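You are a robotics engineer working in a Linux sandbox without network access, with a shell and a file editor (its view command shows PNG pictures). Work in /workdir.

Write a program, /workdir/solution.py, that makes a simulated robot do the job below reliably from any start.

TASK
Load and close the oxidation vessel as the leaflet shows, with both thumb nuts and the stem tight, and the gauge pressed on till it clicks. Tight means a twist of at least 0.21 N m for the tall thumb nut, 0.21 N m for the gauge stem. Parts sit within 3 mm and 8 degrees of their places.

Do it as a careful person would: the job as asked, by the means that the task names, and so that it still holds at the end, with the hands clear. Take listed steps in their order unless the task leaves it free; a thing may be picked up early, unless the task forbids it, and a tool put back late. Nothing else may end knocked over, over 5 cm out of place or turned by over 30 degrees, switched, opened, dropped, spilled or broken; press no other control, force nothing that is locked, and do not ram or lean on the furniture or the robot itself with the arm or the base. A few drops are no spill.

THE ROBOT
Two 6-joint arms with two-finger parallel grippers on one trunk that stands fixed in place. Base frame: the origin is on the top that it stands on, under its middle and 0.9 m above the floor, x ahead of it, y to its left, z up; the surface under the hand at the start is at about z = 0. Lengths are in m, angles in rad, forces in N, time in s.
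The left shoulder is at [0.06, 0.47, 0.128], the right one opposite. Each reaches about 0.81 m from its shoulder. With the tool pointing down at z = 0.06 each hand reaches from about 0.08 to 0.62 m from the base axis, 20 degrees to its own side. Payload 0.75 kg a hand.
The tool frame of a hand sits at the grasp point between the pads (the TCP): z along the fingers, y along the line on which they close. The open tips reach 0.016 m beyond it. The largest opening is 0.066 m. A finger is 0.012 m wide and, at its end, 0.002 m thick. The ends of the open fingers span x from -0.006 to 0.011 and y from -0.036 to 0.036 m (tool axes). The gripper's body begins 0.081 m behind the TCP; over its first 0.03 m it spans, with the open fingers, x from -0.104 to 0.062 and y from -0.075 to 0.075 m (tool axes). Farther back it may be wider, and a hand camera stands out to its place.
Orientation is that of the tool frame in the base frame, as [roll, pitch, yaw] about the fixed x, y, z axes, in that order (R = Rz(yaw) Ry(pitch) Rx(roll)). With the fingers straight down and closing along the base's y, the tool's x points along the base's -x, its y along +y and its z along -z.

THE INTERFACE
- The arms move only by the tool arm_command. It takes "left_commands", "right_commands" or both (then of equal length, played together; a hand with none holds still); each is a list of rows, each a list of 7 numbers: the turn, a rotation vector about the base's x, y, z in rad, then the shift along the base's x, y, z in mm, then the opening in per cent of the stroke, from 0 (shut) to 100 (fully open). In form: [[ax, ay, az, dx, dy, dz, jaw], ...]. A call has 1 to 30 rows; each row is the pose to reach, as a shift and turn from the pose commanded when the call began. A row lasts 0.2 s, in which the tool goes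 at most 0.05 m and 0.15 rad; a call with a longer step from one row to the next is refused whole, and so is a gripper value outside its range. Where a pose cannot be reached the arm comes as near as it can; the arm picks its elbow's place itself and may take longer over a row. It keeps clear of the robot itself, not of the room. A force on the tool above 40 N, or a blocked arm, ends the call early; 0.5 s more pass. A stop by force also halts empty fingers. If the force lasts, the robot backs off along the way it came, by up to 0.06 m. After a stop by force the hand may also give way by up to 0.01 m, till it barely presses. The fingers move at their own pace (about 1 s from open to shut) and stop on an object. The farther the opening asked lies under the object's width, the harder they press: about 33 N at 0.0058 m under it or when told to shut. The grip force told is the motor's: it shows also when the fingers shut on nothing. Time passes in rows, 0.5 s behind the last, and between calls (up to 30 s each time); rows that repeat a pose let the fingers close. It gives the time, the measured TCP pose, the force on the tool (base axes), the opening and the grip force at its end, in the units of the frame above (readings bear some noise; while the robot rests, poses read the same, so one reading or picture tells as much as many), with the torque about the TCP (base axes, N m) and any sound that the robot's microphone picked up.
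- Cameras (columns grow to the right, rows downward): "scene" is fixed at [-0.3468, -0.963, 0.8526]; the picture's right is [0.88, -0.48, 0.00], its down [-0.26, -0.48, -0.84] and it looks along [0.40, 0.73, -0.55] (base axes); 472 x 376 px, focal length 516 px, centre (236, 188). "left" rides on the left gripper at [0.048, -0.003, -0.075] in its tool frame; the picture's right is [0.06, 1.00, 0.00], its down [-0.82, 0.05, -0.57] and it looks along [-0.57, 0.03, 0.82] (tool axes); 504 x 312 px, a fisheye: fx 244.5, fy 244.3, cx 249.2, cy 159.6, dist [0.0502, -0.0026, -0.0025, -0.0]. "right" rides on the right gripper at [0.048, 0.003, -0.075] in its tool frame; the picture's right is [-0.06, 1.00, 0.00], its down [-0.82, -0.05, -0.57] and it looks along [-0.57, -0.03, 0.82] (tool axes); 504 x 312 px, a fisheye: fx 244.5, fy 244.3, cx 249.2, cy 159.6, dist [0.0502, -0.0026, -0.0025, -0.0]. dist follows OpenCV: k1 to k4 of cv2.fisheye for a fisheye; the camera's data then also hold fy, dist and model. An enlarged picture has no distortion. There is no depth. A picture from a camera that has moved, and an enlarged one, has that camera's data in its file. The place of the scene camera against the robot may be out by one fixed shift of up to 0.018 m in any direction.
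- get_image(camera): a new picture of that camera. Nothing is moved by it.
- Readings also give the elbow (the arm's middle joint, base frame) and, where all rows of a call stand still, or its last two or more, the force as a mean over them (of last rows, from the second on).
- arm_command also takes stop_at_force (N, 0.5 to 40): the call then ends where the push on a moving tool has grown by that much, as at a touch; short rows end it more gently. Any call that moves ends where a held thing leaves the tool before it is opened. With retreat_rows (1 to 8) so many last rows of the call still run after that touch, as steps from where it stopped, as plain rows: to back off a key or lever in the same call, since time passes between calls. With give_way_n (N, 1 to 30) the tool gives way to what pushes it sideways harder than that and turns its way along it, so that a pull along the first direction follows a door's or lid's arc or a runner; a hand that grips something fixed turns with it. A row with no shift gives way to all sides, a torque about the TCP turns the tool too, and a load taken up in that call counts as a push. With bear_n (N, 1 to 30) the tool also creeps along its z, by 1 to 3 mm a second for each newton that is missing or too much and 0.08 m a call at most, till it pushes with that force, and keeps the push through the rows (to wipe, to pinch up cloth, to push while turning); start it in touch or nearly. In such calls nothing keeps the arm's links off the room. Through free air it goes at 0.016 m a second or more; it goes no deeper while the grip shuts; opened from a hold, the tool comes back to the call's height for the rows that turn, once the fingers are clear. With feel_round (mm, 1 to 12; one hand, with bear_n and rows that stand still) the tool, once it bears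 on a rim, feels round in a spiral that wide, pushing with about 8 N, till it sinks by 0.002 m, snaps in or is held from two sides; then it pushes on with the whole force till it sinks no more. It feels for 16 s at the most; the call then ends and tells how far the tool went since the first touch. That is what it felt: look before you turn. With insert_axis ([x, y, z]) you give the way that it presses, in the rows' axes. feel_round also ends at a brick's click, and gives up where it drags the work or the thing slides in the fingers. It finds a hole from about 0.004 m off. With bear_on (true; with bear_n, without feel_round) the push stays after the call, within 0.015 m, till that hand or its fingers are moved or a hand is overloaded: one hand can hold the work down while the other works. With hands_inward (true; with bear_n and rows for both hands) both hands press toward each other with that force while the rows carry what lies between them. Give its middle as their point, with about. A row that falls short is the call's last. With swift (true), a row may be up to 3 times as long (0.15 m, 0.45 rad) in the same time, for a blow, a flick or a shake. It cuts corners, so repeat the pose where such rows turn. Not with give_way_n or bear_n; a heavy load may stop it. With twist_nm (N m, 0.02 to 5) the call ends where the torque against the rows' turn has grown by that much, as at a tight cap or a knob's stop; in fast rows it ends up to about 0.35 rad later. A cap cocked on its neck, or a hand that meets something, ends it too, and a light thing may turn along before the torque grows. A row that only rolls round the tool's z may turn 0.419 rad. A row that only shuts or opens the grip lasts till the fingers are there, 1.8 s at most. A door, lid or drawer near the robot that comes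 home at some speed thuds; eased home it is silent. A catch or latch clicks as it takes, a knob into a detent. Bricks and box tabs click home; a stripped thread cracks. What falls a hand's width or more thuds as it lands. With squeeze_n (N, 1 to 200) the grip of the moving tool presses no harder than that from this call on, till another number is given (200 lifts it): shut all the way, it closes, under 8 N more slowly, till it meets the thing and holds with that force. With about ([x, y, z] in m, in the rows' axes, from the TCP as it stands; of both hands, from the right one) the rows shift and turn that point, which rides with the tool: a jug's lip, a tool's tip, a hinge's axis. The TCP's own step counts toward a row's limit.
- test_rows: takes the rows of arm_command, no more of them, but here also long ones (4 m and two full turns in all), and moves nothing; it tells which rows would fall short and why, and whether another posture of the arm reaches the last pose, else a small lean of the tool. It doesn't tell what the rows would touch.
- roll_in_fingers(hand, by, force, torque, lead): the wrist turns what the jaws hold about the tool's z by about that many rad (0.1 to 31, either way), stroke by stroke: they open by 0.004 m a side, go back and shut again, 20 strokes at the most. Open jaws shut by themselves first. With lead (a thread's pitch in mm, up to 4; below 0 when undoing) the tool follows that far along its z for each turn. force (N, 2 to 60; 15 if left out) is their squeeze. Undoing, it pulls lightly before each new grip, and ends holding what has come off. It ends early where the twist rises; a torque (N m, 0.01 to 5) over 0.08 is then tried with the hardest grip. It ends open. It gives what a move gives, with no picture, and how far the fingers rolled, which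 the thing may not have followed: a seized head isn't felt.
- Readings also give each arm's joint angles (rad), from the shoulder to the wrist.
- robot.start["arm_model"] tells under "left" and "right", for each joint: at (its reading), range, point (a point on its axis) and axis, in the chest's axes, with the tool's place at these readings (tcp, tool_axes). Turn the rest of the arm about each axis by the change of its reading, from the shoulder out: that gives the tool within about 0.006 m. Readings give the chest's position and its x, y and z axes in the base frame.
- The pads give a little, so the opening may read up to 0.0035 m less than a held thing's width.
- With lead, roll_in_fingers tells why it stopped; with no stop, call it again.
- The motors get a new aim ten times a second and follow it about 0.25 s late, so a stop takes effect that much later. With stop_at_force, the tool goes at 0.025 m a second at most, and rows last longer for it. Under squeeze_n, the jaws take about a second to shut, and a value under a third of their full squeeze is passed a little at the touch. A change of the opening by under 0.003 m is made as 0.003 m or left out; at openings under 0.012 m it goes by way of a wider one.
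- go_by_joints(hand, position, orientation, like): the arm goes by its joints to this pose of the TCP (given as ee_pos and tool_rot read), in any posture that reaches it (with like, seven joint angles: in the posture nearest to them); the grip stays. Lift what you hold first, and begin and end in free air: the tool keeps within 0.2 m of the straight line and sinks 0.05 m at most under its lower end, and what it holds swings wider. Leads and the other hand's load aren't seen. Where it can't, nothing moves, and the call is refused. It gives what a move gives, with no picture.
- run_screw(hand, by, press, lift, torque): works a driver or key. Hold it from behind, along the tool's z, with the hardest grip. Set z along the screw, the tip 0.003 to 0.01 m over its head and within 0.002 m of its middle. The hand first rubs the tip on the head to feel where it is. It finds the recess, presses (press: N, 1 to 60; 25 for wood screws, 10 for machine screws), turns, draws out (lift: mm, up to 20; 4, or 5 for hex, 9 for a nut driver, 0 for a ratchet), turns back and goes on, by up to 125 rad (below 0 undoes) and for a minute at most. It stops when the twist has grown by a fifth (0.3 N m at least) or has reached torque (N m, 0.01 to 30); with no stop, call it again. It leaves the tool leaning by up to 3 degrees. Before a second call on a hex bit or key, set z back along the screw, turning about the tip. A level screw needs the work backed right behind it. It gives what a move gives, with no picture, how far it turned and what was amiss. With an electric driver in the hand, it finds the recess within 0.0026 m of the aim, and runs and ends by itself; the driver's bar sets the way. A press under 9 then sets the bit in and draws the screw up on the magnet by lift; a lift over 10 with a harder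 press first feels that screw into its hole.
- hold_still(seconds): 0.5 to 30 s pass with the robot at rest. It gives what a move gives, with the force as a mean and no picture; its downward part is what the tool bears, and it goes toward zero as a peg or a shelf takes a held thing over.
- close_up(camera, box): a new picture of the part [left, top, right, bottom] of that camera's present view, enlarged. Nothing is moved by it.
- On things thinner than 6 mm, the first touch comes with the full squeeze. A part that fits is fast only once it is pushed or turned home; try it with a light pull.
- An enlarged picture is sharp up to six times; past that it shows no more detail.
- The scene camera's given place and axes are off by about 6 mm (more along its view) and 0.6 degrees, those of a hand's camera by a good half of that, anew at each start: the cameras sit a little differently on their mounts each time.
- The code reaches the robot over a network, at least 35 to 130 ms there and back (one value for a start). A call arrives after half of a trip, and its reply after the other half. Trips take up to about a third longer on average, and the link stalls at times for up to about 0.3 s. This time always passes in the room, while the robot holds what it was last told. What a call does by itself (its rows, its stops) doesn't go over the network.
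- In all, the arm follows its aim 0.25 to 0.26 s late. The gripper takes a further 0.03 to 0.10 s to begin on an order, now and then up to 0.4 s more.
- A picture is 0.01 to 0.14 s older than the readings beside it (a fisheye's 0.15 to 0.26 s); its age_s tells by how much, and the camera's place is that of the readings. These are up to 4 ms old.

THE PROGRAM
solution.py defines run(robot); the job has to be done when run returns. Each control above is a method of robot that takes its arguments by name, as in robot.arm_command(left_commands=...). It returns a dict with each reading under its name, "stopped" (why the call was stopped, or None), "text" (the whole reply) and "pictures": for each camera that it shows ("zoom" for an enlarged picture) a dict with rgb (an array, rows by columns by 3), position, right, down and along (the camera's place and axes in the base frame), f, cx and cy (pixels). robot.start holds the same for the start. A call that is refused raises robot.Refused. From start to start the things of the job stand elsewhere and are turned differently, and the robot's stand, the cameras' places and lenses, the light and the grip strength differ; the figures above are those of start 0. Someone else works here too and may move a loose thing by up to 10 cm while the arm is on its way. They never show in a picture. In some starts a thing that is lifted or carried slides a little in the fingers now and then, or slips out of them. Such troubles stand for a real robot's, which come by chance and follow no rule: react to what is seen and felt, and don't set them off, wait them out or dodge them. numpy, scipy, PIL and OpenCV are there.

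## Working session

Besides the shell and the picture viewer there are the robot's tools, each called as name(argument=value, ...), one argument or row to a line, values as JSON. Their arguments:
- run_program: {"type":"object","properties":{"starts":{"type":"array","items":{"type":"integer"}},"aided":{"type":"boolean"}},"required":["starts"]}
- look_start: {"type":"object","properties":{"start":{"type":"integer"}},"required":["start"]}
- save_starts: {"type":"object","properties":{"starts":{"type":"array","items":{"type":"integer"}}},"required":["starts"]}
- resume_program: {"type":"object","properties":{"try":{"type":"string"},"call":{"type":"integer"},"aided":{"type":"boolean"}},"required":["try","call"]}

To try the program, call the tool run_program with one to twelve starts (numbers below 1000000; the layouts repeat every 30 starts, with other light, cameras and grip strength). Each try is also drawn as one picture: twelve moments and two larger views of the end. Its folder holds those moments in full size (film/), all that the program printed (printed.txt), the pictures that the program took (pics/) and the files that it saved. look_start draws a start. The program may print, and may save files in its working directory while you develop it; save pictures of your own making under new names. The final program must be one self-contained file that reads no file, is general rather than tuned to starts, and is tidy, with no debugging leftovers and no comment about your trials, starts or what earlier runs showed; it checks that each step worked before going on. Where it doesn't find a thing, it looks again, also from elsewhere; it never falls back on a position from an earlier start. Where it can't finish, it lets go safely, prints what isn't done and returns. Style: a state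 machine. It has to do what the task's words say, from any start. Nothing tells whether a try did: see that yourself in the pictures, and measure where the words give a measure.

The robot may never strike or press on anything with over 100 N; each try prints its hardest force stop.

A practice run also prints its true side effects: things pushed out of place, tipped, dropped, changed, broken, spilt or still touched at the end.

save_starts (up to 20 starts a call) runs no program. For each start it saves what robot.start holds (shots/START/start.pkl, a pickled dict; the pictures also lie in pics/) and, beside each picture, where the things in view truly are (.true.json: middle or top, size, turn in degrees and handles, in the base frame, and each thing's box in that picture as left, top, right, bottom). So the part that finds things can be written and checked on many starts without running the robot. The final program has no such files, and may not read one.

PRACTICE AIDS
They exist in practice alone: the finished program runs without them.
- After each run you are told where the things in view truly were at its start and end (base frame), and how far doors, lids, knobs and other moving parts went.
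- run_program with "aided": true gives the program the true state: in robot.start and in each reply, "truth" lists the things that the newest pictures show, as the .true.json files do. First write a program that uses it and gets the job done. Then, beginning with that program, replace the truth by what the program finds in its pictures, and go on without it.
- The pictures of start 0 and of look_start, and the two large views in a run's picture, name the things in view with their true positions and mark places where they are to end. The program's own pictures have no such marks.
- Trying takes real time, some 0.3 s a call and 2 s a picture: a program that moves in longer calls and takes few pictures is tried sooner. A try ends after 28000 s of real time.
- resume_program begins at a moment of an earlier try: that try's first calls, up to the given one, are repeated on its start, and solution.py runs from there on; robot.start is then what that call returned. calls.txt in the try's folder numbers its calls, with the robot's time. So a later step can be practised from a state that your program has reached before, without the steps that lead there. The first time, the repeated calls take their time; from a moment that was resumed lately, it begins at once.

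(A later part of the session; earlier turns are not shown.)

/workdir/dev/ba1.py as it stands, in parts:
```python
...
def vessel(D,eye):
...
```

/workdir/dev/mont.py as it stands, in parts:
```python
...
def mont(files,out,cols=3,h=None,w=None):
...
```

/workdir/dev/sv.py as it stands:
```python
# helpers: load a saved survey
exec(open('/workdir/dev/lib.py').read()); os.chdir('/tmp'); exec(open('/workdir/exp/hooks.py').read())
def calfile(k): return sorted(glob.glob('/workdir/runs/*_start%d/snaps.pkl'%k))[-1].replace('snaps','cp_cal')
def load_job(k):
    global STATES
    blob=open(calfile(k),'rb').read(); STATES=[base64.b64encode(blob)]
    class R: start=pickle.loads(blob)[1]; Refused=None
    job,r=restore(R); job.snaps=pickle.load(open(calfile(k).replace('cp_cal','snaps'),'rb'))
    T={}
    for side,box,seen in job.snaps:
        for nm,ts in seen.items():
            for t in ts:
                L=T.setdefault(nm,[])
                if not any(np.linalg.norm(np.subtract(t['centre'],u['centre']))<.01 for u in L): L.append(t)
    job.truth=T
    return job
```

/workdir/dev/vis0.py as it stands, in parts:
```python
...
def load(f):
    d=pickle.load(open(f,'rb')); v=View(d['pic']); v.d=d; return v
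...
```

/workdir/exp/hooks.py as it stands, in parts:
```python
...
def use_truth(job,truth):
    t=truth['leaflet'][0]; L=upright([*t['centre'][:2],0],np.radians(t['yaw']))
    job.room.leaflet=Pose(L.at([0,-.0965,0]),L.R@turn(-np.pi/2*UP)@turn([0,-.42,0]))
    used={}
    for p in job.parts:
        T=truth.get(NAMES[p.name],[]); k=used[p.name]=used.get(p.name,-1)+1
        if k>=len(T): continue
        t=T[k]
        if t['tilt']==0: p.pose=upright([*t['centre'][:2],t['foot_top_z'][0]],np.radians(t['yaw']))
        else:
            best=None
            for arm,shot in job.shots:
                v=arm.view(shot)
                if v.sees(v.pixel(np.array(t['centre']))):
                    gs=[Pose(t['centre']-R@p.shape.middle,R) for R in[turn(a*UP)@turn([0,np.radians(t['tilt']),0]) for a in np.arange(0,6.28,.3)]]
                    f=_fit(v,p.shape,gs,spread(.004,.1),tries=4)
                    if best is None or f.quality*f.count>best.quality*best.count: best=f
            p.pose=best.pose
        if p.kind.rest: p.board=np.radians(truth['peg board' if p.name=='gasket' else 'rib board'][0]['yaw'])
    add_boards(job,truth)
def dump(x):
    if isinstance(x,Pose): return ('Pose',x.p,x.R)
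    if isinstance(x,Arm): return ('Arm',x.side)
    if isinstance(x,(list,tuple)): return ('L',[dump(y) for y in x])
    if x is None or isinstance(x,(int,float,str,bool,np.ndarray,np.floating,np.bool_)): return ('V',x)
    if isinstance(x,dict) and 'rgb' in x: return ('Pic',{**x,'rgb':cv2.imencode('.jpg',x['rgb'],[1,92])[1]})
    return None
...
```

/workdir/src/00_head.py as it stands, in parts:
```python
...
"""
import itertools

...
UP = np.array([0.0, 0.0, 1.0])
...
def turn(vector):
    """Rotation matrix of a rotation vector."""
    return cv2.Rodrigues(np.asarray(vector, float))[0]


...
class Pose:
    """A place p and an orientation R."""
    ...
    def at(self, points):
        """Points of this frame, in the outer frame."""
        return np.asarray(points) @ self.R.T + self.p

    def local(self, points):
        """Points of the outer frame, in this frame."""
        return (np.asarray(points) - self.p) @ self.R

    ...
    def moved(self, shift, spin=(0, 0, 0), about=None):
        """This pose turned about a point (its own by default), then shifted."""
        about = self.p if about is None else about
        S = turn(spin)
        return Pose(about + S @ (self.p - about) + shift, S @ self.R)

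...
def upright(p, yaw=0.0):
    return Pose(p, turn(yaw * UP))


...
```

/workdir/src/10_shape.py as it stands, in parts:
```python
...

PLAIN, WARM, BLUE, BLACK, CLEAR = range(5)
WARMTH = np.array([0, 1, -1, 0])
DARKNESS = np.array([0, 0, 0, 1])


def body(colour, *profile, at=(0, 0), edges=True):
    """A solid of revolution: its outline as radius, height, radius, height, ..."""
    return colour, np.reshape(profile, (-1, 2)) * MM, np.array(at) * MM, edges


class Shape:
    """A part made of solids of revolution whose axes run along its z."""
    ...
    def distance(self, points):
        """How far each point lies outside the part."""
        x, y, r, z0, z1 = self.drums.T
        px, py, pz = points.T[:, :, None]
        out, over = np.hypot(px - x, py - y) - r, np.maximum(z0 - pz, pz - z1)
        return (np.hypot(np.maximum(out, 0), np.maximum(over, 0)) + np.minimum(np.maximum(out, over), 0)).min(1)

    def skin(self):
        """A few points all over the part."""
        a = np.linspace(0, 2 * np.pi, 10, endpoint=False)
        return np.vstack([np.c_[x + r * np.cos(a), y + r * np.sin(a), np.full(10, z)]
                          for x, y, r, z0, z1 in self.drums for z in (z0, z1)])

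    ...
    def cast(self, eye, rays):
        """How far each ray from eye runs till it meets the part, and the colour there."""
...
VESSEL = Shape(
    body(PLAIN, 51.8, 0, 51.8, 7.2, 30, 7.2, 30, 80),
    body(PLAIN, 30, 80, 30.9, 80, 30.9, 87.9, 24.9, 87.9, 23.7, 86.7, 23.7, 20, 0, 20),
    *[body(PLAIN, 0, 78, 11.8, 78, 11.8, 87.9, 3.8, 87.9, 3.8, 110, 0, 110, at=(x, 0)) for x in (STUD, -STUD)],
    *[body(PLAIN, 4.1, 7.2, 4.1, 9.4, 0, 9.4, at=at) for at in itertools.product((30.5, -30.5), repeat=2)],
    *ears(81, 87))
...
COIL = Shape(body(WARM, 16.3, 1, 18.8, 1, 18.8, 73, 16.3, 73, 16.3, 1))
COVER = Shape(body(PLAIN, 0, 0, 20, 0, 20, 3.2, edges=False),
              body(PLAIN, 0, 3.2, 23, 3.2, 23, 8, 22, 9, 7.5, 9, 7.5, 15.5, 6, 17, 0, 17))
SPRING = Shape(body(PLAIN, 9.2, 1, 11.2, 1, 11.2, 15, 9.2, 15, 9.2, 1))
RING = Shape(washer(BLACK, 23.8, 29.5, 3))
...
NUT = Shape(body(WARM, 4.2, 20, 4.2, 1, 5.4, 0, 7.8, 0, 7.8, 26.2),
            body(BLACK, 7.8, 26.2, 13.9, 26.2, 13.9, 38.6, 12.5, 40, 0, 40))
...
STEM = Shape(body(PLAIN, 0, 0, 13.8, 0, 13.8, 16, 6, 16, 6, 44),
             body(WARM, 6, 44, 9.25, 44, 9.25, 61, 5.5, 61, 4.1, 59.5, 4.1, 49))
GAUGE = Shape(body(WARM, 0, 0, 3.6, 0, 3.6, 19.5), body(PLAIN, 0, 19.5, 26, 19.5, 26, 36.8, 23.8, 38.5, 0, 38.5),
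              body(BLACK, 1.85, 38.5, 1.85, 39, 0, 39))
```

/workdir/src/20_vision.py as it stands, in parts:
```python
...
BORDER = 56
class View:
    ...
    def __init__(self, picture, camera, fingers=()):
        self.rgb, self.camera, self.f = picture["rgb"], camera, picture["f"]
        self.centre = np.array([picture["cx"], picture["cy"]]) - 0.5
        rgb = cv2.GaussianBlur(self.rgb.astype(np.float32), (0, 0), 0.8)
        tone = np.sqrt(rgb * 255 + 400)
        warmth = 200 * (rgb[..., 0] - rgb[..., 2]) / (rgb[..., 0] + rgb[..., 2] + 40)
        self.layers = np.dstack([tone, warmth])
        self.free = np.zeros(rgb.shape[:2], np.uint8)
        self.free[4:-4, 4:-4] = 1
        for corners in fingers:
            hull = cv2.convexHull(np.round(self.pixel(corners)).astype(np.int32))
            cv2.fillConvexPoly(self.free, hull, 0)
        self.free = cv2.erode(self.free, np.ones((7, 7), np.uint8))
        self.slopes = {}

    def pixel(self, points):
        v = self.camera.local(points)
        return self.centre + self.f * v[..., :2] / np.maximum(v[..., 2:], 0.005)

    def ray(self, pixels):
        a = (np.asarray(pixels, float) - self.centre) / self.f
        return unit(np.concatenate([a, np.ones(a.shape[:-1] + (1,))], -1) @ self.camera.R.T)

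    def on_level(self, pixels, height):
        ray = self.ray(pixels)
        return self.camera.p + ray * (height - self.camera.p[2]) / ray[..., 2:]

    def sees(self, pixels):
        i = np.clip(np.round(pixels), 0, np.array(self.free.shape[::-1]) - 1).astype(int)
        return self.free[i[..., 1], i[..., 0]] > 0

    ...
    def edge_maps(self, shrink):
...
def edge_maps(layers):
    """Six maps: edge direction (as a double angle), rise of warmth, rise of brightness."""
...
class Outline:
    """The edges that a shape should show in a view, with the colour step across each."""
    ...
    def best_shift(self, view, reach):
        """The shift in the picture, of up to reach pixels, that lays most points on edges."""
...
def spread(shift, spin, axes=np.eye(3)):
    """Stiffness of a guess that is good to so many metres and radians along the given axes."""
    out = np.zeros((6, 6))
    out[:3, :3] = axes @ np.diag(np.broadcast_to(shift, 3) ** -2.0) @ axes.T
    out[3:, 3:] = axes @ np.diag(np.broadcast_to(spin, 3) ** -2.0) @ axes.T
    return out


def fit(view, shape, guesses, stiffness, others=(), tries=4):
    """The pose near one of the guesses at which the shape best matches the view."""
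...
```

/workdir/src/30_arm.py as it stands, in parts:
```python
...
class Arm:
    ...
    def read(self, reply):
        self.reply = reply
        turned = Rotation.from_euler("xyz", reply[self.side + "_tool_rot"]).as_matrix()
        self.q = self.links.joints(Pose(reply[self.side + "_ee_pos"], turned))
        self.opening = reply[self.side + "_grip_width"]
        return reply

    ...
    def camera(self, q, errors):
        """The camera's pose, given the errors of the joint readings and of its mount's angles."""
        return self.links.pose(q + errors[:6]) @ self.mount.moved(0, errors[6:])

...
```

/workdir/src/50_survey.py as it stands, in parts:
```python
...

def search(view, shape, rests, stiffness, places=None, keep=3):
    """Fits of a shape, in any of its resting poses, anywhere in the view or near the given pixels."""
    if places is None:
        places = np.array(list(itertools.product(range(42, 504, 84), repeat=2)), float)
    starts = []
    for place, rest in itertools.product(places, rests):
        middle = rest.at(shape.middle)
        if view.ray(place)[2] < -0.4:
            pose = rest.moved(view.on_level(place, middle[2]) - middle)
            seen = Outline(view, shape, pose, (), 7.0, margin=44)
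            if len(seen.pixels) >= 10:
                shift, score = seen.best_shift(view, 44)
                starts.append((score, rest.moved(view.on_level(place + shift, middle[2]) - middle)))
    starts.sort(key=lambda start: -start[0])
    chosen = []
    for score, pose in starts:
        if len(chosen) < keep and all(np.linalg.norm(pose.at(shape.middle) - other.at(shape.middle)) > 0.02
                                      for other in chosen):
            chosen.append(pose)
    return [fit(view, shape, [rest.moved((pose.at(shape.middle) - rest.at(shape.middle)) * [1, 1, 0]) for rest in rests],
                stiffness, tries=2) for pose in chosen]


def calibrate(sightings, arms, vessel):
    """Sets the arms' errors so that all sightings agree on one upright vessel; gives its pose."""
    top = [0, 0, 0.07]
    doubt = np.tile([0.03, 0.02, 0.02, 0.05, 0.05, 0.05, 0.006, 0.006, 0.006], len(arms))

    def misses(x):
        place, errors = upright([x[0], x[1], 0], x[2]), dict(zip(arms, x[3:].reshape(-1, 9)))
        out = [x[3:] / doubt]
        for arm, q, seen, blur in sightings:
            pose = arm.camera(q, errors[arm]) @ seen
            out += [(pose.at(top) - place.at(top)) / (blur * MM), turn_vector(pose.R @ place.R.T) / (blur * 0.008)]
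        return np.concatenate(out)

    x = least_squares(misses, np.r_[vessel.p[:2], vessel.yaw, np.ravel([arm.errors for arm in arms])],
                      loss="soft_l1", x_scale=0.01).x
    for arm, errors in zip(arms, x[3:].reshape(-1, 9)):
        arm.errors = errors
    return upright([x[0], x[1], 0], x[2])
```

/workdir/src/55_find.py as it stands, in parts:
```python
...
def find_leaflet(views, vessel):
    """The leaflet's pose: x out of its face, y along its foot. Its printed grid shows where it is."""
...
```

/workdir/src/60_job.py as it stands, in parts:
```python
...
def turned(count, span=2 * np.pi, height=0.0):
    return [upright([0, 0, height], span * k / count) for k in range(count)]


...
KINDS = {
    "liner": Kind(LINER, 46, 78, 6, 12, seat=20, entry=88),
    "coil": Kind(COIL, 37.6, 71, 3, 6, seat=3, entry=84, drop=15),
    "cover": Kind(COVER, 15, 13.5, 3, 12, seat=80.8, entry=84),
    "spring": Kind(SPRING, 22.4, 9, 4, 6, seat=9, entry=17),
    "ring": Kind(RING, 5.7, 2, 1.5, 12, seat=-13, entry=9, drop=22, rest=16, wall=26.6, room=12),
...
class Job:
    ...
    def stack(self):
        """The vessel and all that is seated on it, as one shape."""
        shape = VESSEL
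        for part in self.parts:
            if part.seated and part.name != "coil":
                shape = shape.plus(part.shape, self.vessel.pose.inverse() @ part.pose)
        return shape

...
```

View /workdir/view/m.png

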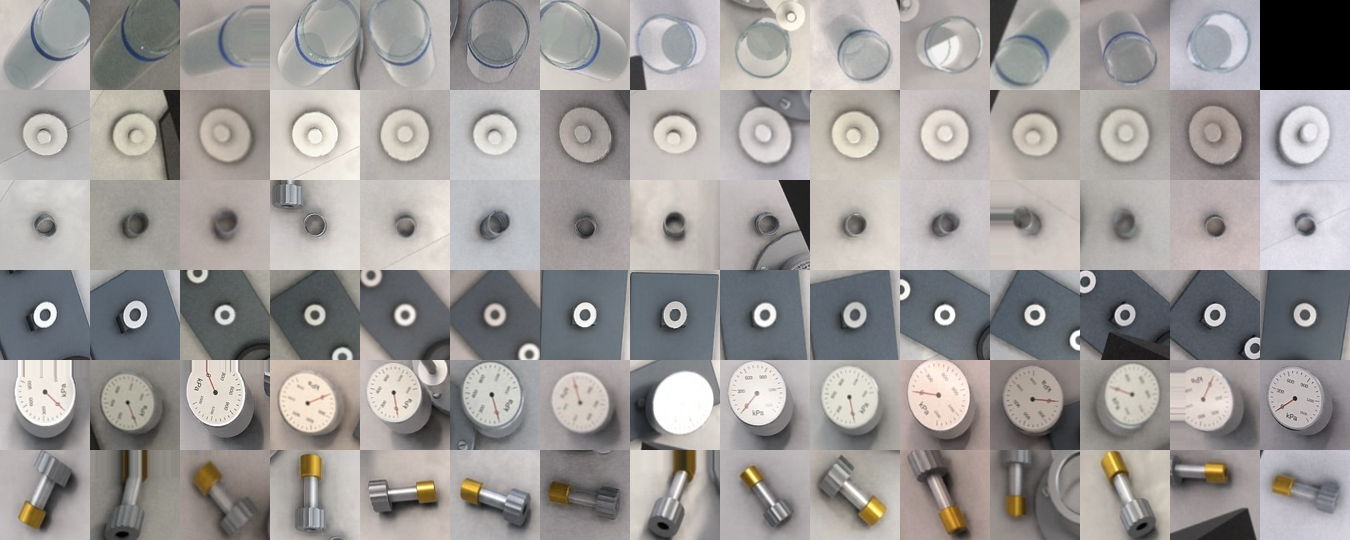

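```bash
cd /workdir && python - <<'EOF'
s=open('src/10_shape.py').read()
s=s.replace('''PLAIN, WARM, BLUE, BLACK, CLEAR = range(5)
WARMTH = np.array([0, 1, -1, 0])
DARKNESS = np.array([0, 0, 0, 1])
''','''PLAIN, WARM, BLUE, BLACK, WHITE, DULL, CLEAR = range(7)
WARMTH = np.array([0, 1, -1, 0, 0, 0])
DARKNESS = np.array([0, 0, 0, 1, 0, 0])
# For each colour, against the table's: the least brightness and warmth, and the most.
LOOKS = np.array([[[0.45, -0.07], [3, 0.07]], [[0, 0.2], [3, 1]], [[0.2, -1], [0.88, -0.02]],
                  [[0, -0.07], [0.38, 0.07]], [[0.9, -0.02], [3, 0.05]], [[0.42, -0.04], [0.72, 0.04]]])
''')
s=s.replace("body(PLAIN, 0, 3.2, 23, 3.2","body(WHITE, 0, 3.2, 23, 3.2").replace("COVER = Shape(body(PLAIN,","COVER = Shape(body(WHITE,")
s=s.replace("SPRING = Shape(body(PLAIN,","SPRING = Shape(body(DULL,")
s=s.replace('''GAUGE = Shape(body(WARM, 0, 0, 3.6, 0, 3.6, 19.5), body(PLAIN, 0, 19.5, 26, 19.5, 26, 36.8, 23.8, 38.5, 0, 38.5),
              body(BLACK, 1.85, 38.5, 1.85, 39, 0, 39))''','''GAUGE = Shape(body(WARM, 0, 0, 3.6, 0, 3.6, 19.5), body(PLAIN, 0, 19.5, 26, 19.5, 26, 36.8, 23.8, 38.5),
              body(WHITE, 23.8, 38.5, 0, 38.5), body(BLACK, 1.85, 38.5, 1.85, 39, 0, 39))''')
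open('src/10_shape.py','w').write(s)

s=open('src/20_vision.py').read()
a=s.index("        self.free = np.zeros("); b=s.index("    def pixel(self")
s=s[:a]+'''        self.free = np.zeros(rgb.shape[:2], np.uint8)
        self.free[7:-7, 7:-7] = 1
        self.slopes = {}
        for corners in fingers:
            self.hide(corners)

    def hide(self, corners):
        """Leaves out of account what the solid with these corners covers."""
        hull = cv2.convexHull(np.round(self.pixel(corners)).astype(np.int32))
        cv2.fillConvexPoly(self.free, hull, 0)
        cv2.polylines(self.free, [hull], True, 0, 7)
        self.slopes = {}

    @functools.cached_property
    def paint(self):
        """Brightness and warmth of each pixel, against the table's."""
        some = self.rgb[self.free > 0][::20].astype(np.float32)
        ranked = some[np.argsort(some.sum(1))]
        rgb = self.rgb / (np.median(ranked[int(0.45 * len(some)):int(0.85 * len(some))], 0) + 1)
        return np.dstack([rgb.mean(2), (rgb[..., 0] - rgb[..., 2]) / (rgb[..., 0] + rgb[..., 2] + 0.2)])

'''+s[b:]
s=s.rstrip('\n')+'''


def likeness(view, shape, pose, others=()):
    """How well the picture's colours suit the shape's, from 0 to 1."""
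    outline = view.pixel(pose.at(shape.skin()))
    pixels = np.stack(np.meshgrid(*np.linspace(outline.min(0), outline.max(0), 36).T), -1).reshape(-1, 2)
    pixels = pixels[view.sees(pixels)]
    rays, eye = view.ray(pixels), view.camera.p
    depth, colour = shape.cast(pose.local(eye), rays @ pose.R)
    for other, place in others:
        depth[other.cast(place.local(eye), rays @ place.R)[0] < depth] = np.inf
    seen, colour = view.paint[tuple(pixels[depth < np.inf].round().astype(int).T[::-1])], colour[depth < np.inf]
    suits = 1.0
    for one in np.flatnonzero(np.bincount(colour) > max(6, 0.06 * len(colour))):
        middle = np.median(seen[colour == one], 0)
        off = (middle - np.clip(middle, *LOOKS[one])) / [0.1, 0.04]
        suits /= 1 + off @ off
    return suits
'''
open('src/20_vision.py','w').write(s)
s=open('src/00_head.py').read().replace("import itertools","import functools\nimport itertools"); open('src/00_head.py','w').write(s)

s=open('src/50_survey.py').read()
a=s.index("def search("); b=s.index("def calibrate(")
s=s[:a]+s[b:]
open('src/50_survey.py','w').write(s)

s=open('src/55_find.py').read()
s+='''

def resting(shape, lean, level, headings, span=2 * np.pi):
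    """Poses of a shape that leans so far, with its middle so high over the origin."""
    return [Pose(level * UP - R @ shape.middle, R)
            for R in (turn(span * k / headings * UP) @ turn([0, lean, 0]) for k in range(headings))]


def search(view, shape, rests, keep=3):
    """The likeliest poses of a shape, in any of its resting ones, wherever the view shows more than bare table."""
    busy = np.linalg.norm(view.edge_maps(2)[BORDER:-BORDER, BORDER:-BORDER, :2], axis=2) > 0.3
    if np.isin(shape.faces[:, -1], WARM).mean() > 0.35:
        busy &= view.paint[::2, ::2, 1] > 0.15
    starts = []
    for row, column in np.argwhere(busy.reshape(6, 42, 6, 42).sum((1, 3)) > 12):
        place = np.array([column, row]) * 84.0 + 42
        for rest in rests if view.ray(place)[2] < -0.4 else ():
            middle = rest.at(shape.middle)
            seen = Outline(view, shape, rest.moved(view.on_level(place, middle[2]) - middle), (), 6.0, margin=44)
            if len(seen.pixels) >= 10:
                shift, score = seen.best_shift(view, 44)
                starts.append((score, rest.moved(view.on_level(place + shift, middle[2]) - middle)))
    chosen = []
    for score, pose in sorted(starts, key=lambda start: -start[0]):
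        if len(chosen) < keep and all(np.linalg.norm(pose.at(shape.middle) - other.at(shape.middle)) > 0.02
                                      for other in chosen):
            chosen.append(pose)
    return chosen


def judge(views, shape, pose, others):
    """How surely the views show the shape near this pose, and where they put it."""
    doubt = spread((0.009, 0.009, 0.005), (0.12, 0.12, 0.2) if pose.lean > 0.5 else (0.02, 0.02, 0.2))
    shares, scores, poses = [], [], []
    for view in views:
        share = view.sees(view.pixel(pose.at(shape.skin()))).mean()
        if share > 0.6:
            found = fit(view, shape, [pose], doubt, others, tries=1)
            if found.count > 0.5 * len(Outline(view, shape, found.pose).pixels):
                shares.append(share ** 3)
                scores.append(found.quality * likeness(view, shape, found.pose, others))
                poses.append(found.pose)
    if not shares:
        return 0.0, pose
    weights = np.multiply(shares, np.power(scores, 3)) + 1e-9
    best = poses[weights.argmax()]
    middle = np.average([one.at(shape.middle) for one in poses], 0, weights)
    return np.dot(shares, scores) / (sum(shares) + 0.2), best.moved(middle - best.at(shape.middle))
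'''
open('src/55_find.py','w').write(s)
EOF
cat > /tmp/a.py <<'EOF'
exec(open('/workdir/dev/sv.py').read()); fit=_fit
RESTS={n:[upright([0,0,k.rest])] for n,k in KINDS.items()}
RESTS['head']=turned(8,np.pi); RESTS['nut']=resting(NUT,1.47,.014,12); RESTS['stem']=resting(STEM,1.66,.012,14)
out={}
for k in range(int(sys.argv[1]),30,2):
    job=load_job(k); views=[a.view(s) for a,s in job.shots]; t0=time.time()
    job.room.leaflet,_=find_leaflet(views,job.vessel.pose); job.room.things=[t for t in job.room.things if 'board' not in t.name]
    for v in views: v.hide(job.room.leaflet.at(list(itertools.product([0],[-.215,.215],[0,.31]))))
    C=[]
    for name,kind in KINDS.items():
        S=kind.shape; places=[]
        for v in views:
            for p in search(v,S,RESTS[name]):
                m=p.at(S.middle)
                if abs(m[1]-job.vessel.pose.p[1])>.5 or job.room.distance(m[None],table=False)[0]<0: continue
                if any(np.linalg.norm(m-q.at(S.middle))<.012 and (s>.4 or np.linalg.norm(q.R-p.R)<.5) for s,q in places): continue
                if likeness(v,S,p)<.15: continue
                places.append(judge(views,S,p,[(VESSEL,job.vessel.pose)]))
        C+=[(s,name,p.at(S.middle),p.R) for s,p in places]
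    out[k]=(C,job.truth,time.time()-t0)
pickle.dump(out,open('/tmp/q%s.pkl'%sys.argv[1],'wb'))
EOF
export OMP_NUM_THREADS=1 OPENBLAS_NUM_THREADS=1; time (python /tmp/a.py 0 & python /tmp/a.py 1; wait)
cat > /tmp/b.py <<'EOF'
import pickle,numpy as np
O={**pickle.load(open('/tmp/q0.pkl','rb')),**pickle.load(open('/tmp/q1.pkl','rb'))}
NAMES={'liner':'glass liner','coil':'copper coil','cover':'white liner cover','spring':'hold-down spring','ring':'black seal ring','head':'steel vessel head','washer':'steel washer','nut':'tall thumb nut','gasket':'copper gasket','stem':'gauge stem','gauge':'pressure gauge'}
print('time',np.mean([o[2] for o in O.values()]),'cands',np.mean([len(o[0]) for o in O.values()]))
for n,tn in NAMES.items():
    T=[];F=[]
    for k,(C,truth,_) in O.items():
        allt=[(nm,np.array(t['centre'])) for nm,ts in truth.items() for t in ts]
        for t in truth[tn]: T.append((max([c[0] for c in C if c[1]==n and np.linalg.norm(c[2]-t['centre'])<.02],default=0),k))
        for c in C:
            if c[1]==n and all(np.linalg.norm(c[2]-t['centre'])>.02 for t in truth[tn]):
                nm,p=min(allt,key=lambda a:np.linalg.norm((a[1]-c[2])[:2])); d=np.linalg.norm((p-c[2])[:2]); F.append((c[0],k,nm.split()[-1]+'%d'%(d*1000)))
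    print(n,'TRUE med %.2f'%np.median([t[0] for t in T]),['%.2f@%d'%t for t in sorted(T)[:4]],'FALSE',['%.2f@%d:%s'%f for f in sorted(F)[::-1][:6]])
EOF
python /tmp/b.py
```

```text
time 12.46972709496816 cands 129.83333333333334
liner TRUE med 0.38 ['0.26@9', '0.29@24', '0.31@22', '0.32@10'] FALSE ['0.30@0:ring5', '0.30@0:ring1', '0.29@17:gauge5', '0.28@14:ring11', '0.28@11:ring3', '0.27@11:gauge6']
coil TRUE med 0.70 ['0.62@24', '0.64@3', '0.64@22', '0.65@15'] FALSE ['0.00@12:nut6']
cover TRUE med 0.63 ['0.56@9', '0.57@25', '0.57@14', '0.58@24'] FALSE ['0.32@28:gauge18', '0.31@21:gauge10', '0.29@13:gauge1', '0.28@0:gauge5', '0.28@16:gauge7', '0.27@3:gauge5']
spring TRUE med 0.52 ['0.38@14', '0.42@23', '0.43@22', '0.43@15'] FALSE ['0.46@21:washer6', '0.44@25:washer4', '0.44@19:washer3', '0.43@1:washer1', '0.42@16:stem16', '0.42@17:washer4']
ring TRUE med 0.70 ['0.59@3', '0.59@4', '0.63@16', '0.63@19'] FALSE ['0.27@0:nut80', '0.20@29:ring382', '0.20@13:ring277', '0.18@10:nut69', '0.17@7:ring285', '0.16@16:nut7']
head TRUE med 0.51 ['0.35@22', '0.41@10', '0.41@29', '0.41@6'] FALSE ['0.29@0:ring2', '0.28@27:ring7', '0.28@6:ring0', '0.27@11:ring3', '0.27@14:ring7', '0.27@13:ring6']
washer TRUE med 0.76 ['0.65@4', '0.68@9', '0.68@22', '0.69@22'] FALSE ['0.58@25:spring1', '0.56@0:spring3', '0.54@25:spring0', '0.53@18:spring1', '0.53@19:spring3', '0.51@12:spring3']
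nut TRUE med 0.56 ['0.40@1', '0.40@1', '0.41@15', '0.44@12'] FALSE ['0.17@20:gasket10', '0.16@5:gasket11', '0.16@11:gasket8', '0.14@17:gasket10', '0.14@25:stem10', '0.14@29:gasket6']
gasket TRUE med 0.51 ['0.30@9', '0.36@15', '0.38@0', '0.39@23'] FALSE ['0.36@14:coil11', '0.36@25:stem20', '0.36@28:coil31', '0.35@14:coil16', '0.35@21:coil12', '0.34@14:coil37']
stem TRUE med 0.50 ['0.00@2', '0.24@9', '0.30@22', '0.36@6'] FALSE ['0.51@21:stem29', '0.49@17:stem36', '0.47@5:stem29', '0.46@16:stem40', '0.45@7:stem30', '0.45@2:stem36']
gauge TRUE med 0.57 ['0.45@22', '0.45@14', '0.47@1', '0.49@24'] FALSE ['0.35@8:head3', '0.32@21:cover10', '0.31@18:cover6', '0.30@8:cover8', '0.30@19:cover8', '0.30@13:cover8']
real	3m8.557s
user	6m11.277s
sys	0m2.646s
```

```bash
cd /workdir && cat > /tmp/a.py <<'EOF'
exec(open('/workdir/dev/sv.py').read())
ims=[]
def rect(v,P,us,vs):
    U,V=np.meshgrid(us,vs); pts=P.at(np.dstack([U,V,0*U]))
    px=v.pixel(pts).astype(np.float32); im=cv2.remap(v.rgb[:,:,::-1],px[...,0],px[...,1],cv2.INTER_CUBIC); return im*v.sees(px)[...,None].astype(np.uint8)
for k,nm in ((11,'peg board'),(25,'peg board'),(2,'peg board'),(6,'peg board'),(11,'rib board'),(2,'rib board')):
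    job=load_job(k); t=job.truth[nm][0]; P=upright([*t['centre'][:2],.008],np.radians(t['yaw']))
    vs=[a.view(s) for a,s in job.shots]
    v=max(vs,key=lambda v:v.sees(v.pixel(P.at(np.c_[np.linspace(-.11,.11,20),np.zeros((20,2))]))).sum())
    im=np.ascontiguousarray((255*(rect(v,P,np.arange(-.13,.13,.0004),np.arange(.05,-.05,-.0004))/255.)**.6).astype(np.uint8))
    for u in np.arange(-.12,.121,.02): cv2.line(im,(int((u+.13)/.0004),235-10*(abs(u)<.001)),(int((u+.13)/.0004),250),(0,0,255))
    cv2.putText(im,str((P.local(v.camera.p)*1000).round()),(5,20),0,.6,(0,0,255),1); ims.append(im)
mont(ims,'/workdir/view/m.png',2,w=650)
EOF
python /tmp/a.py
```

```text
(no output)
```

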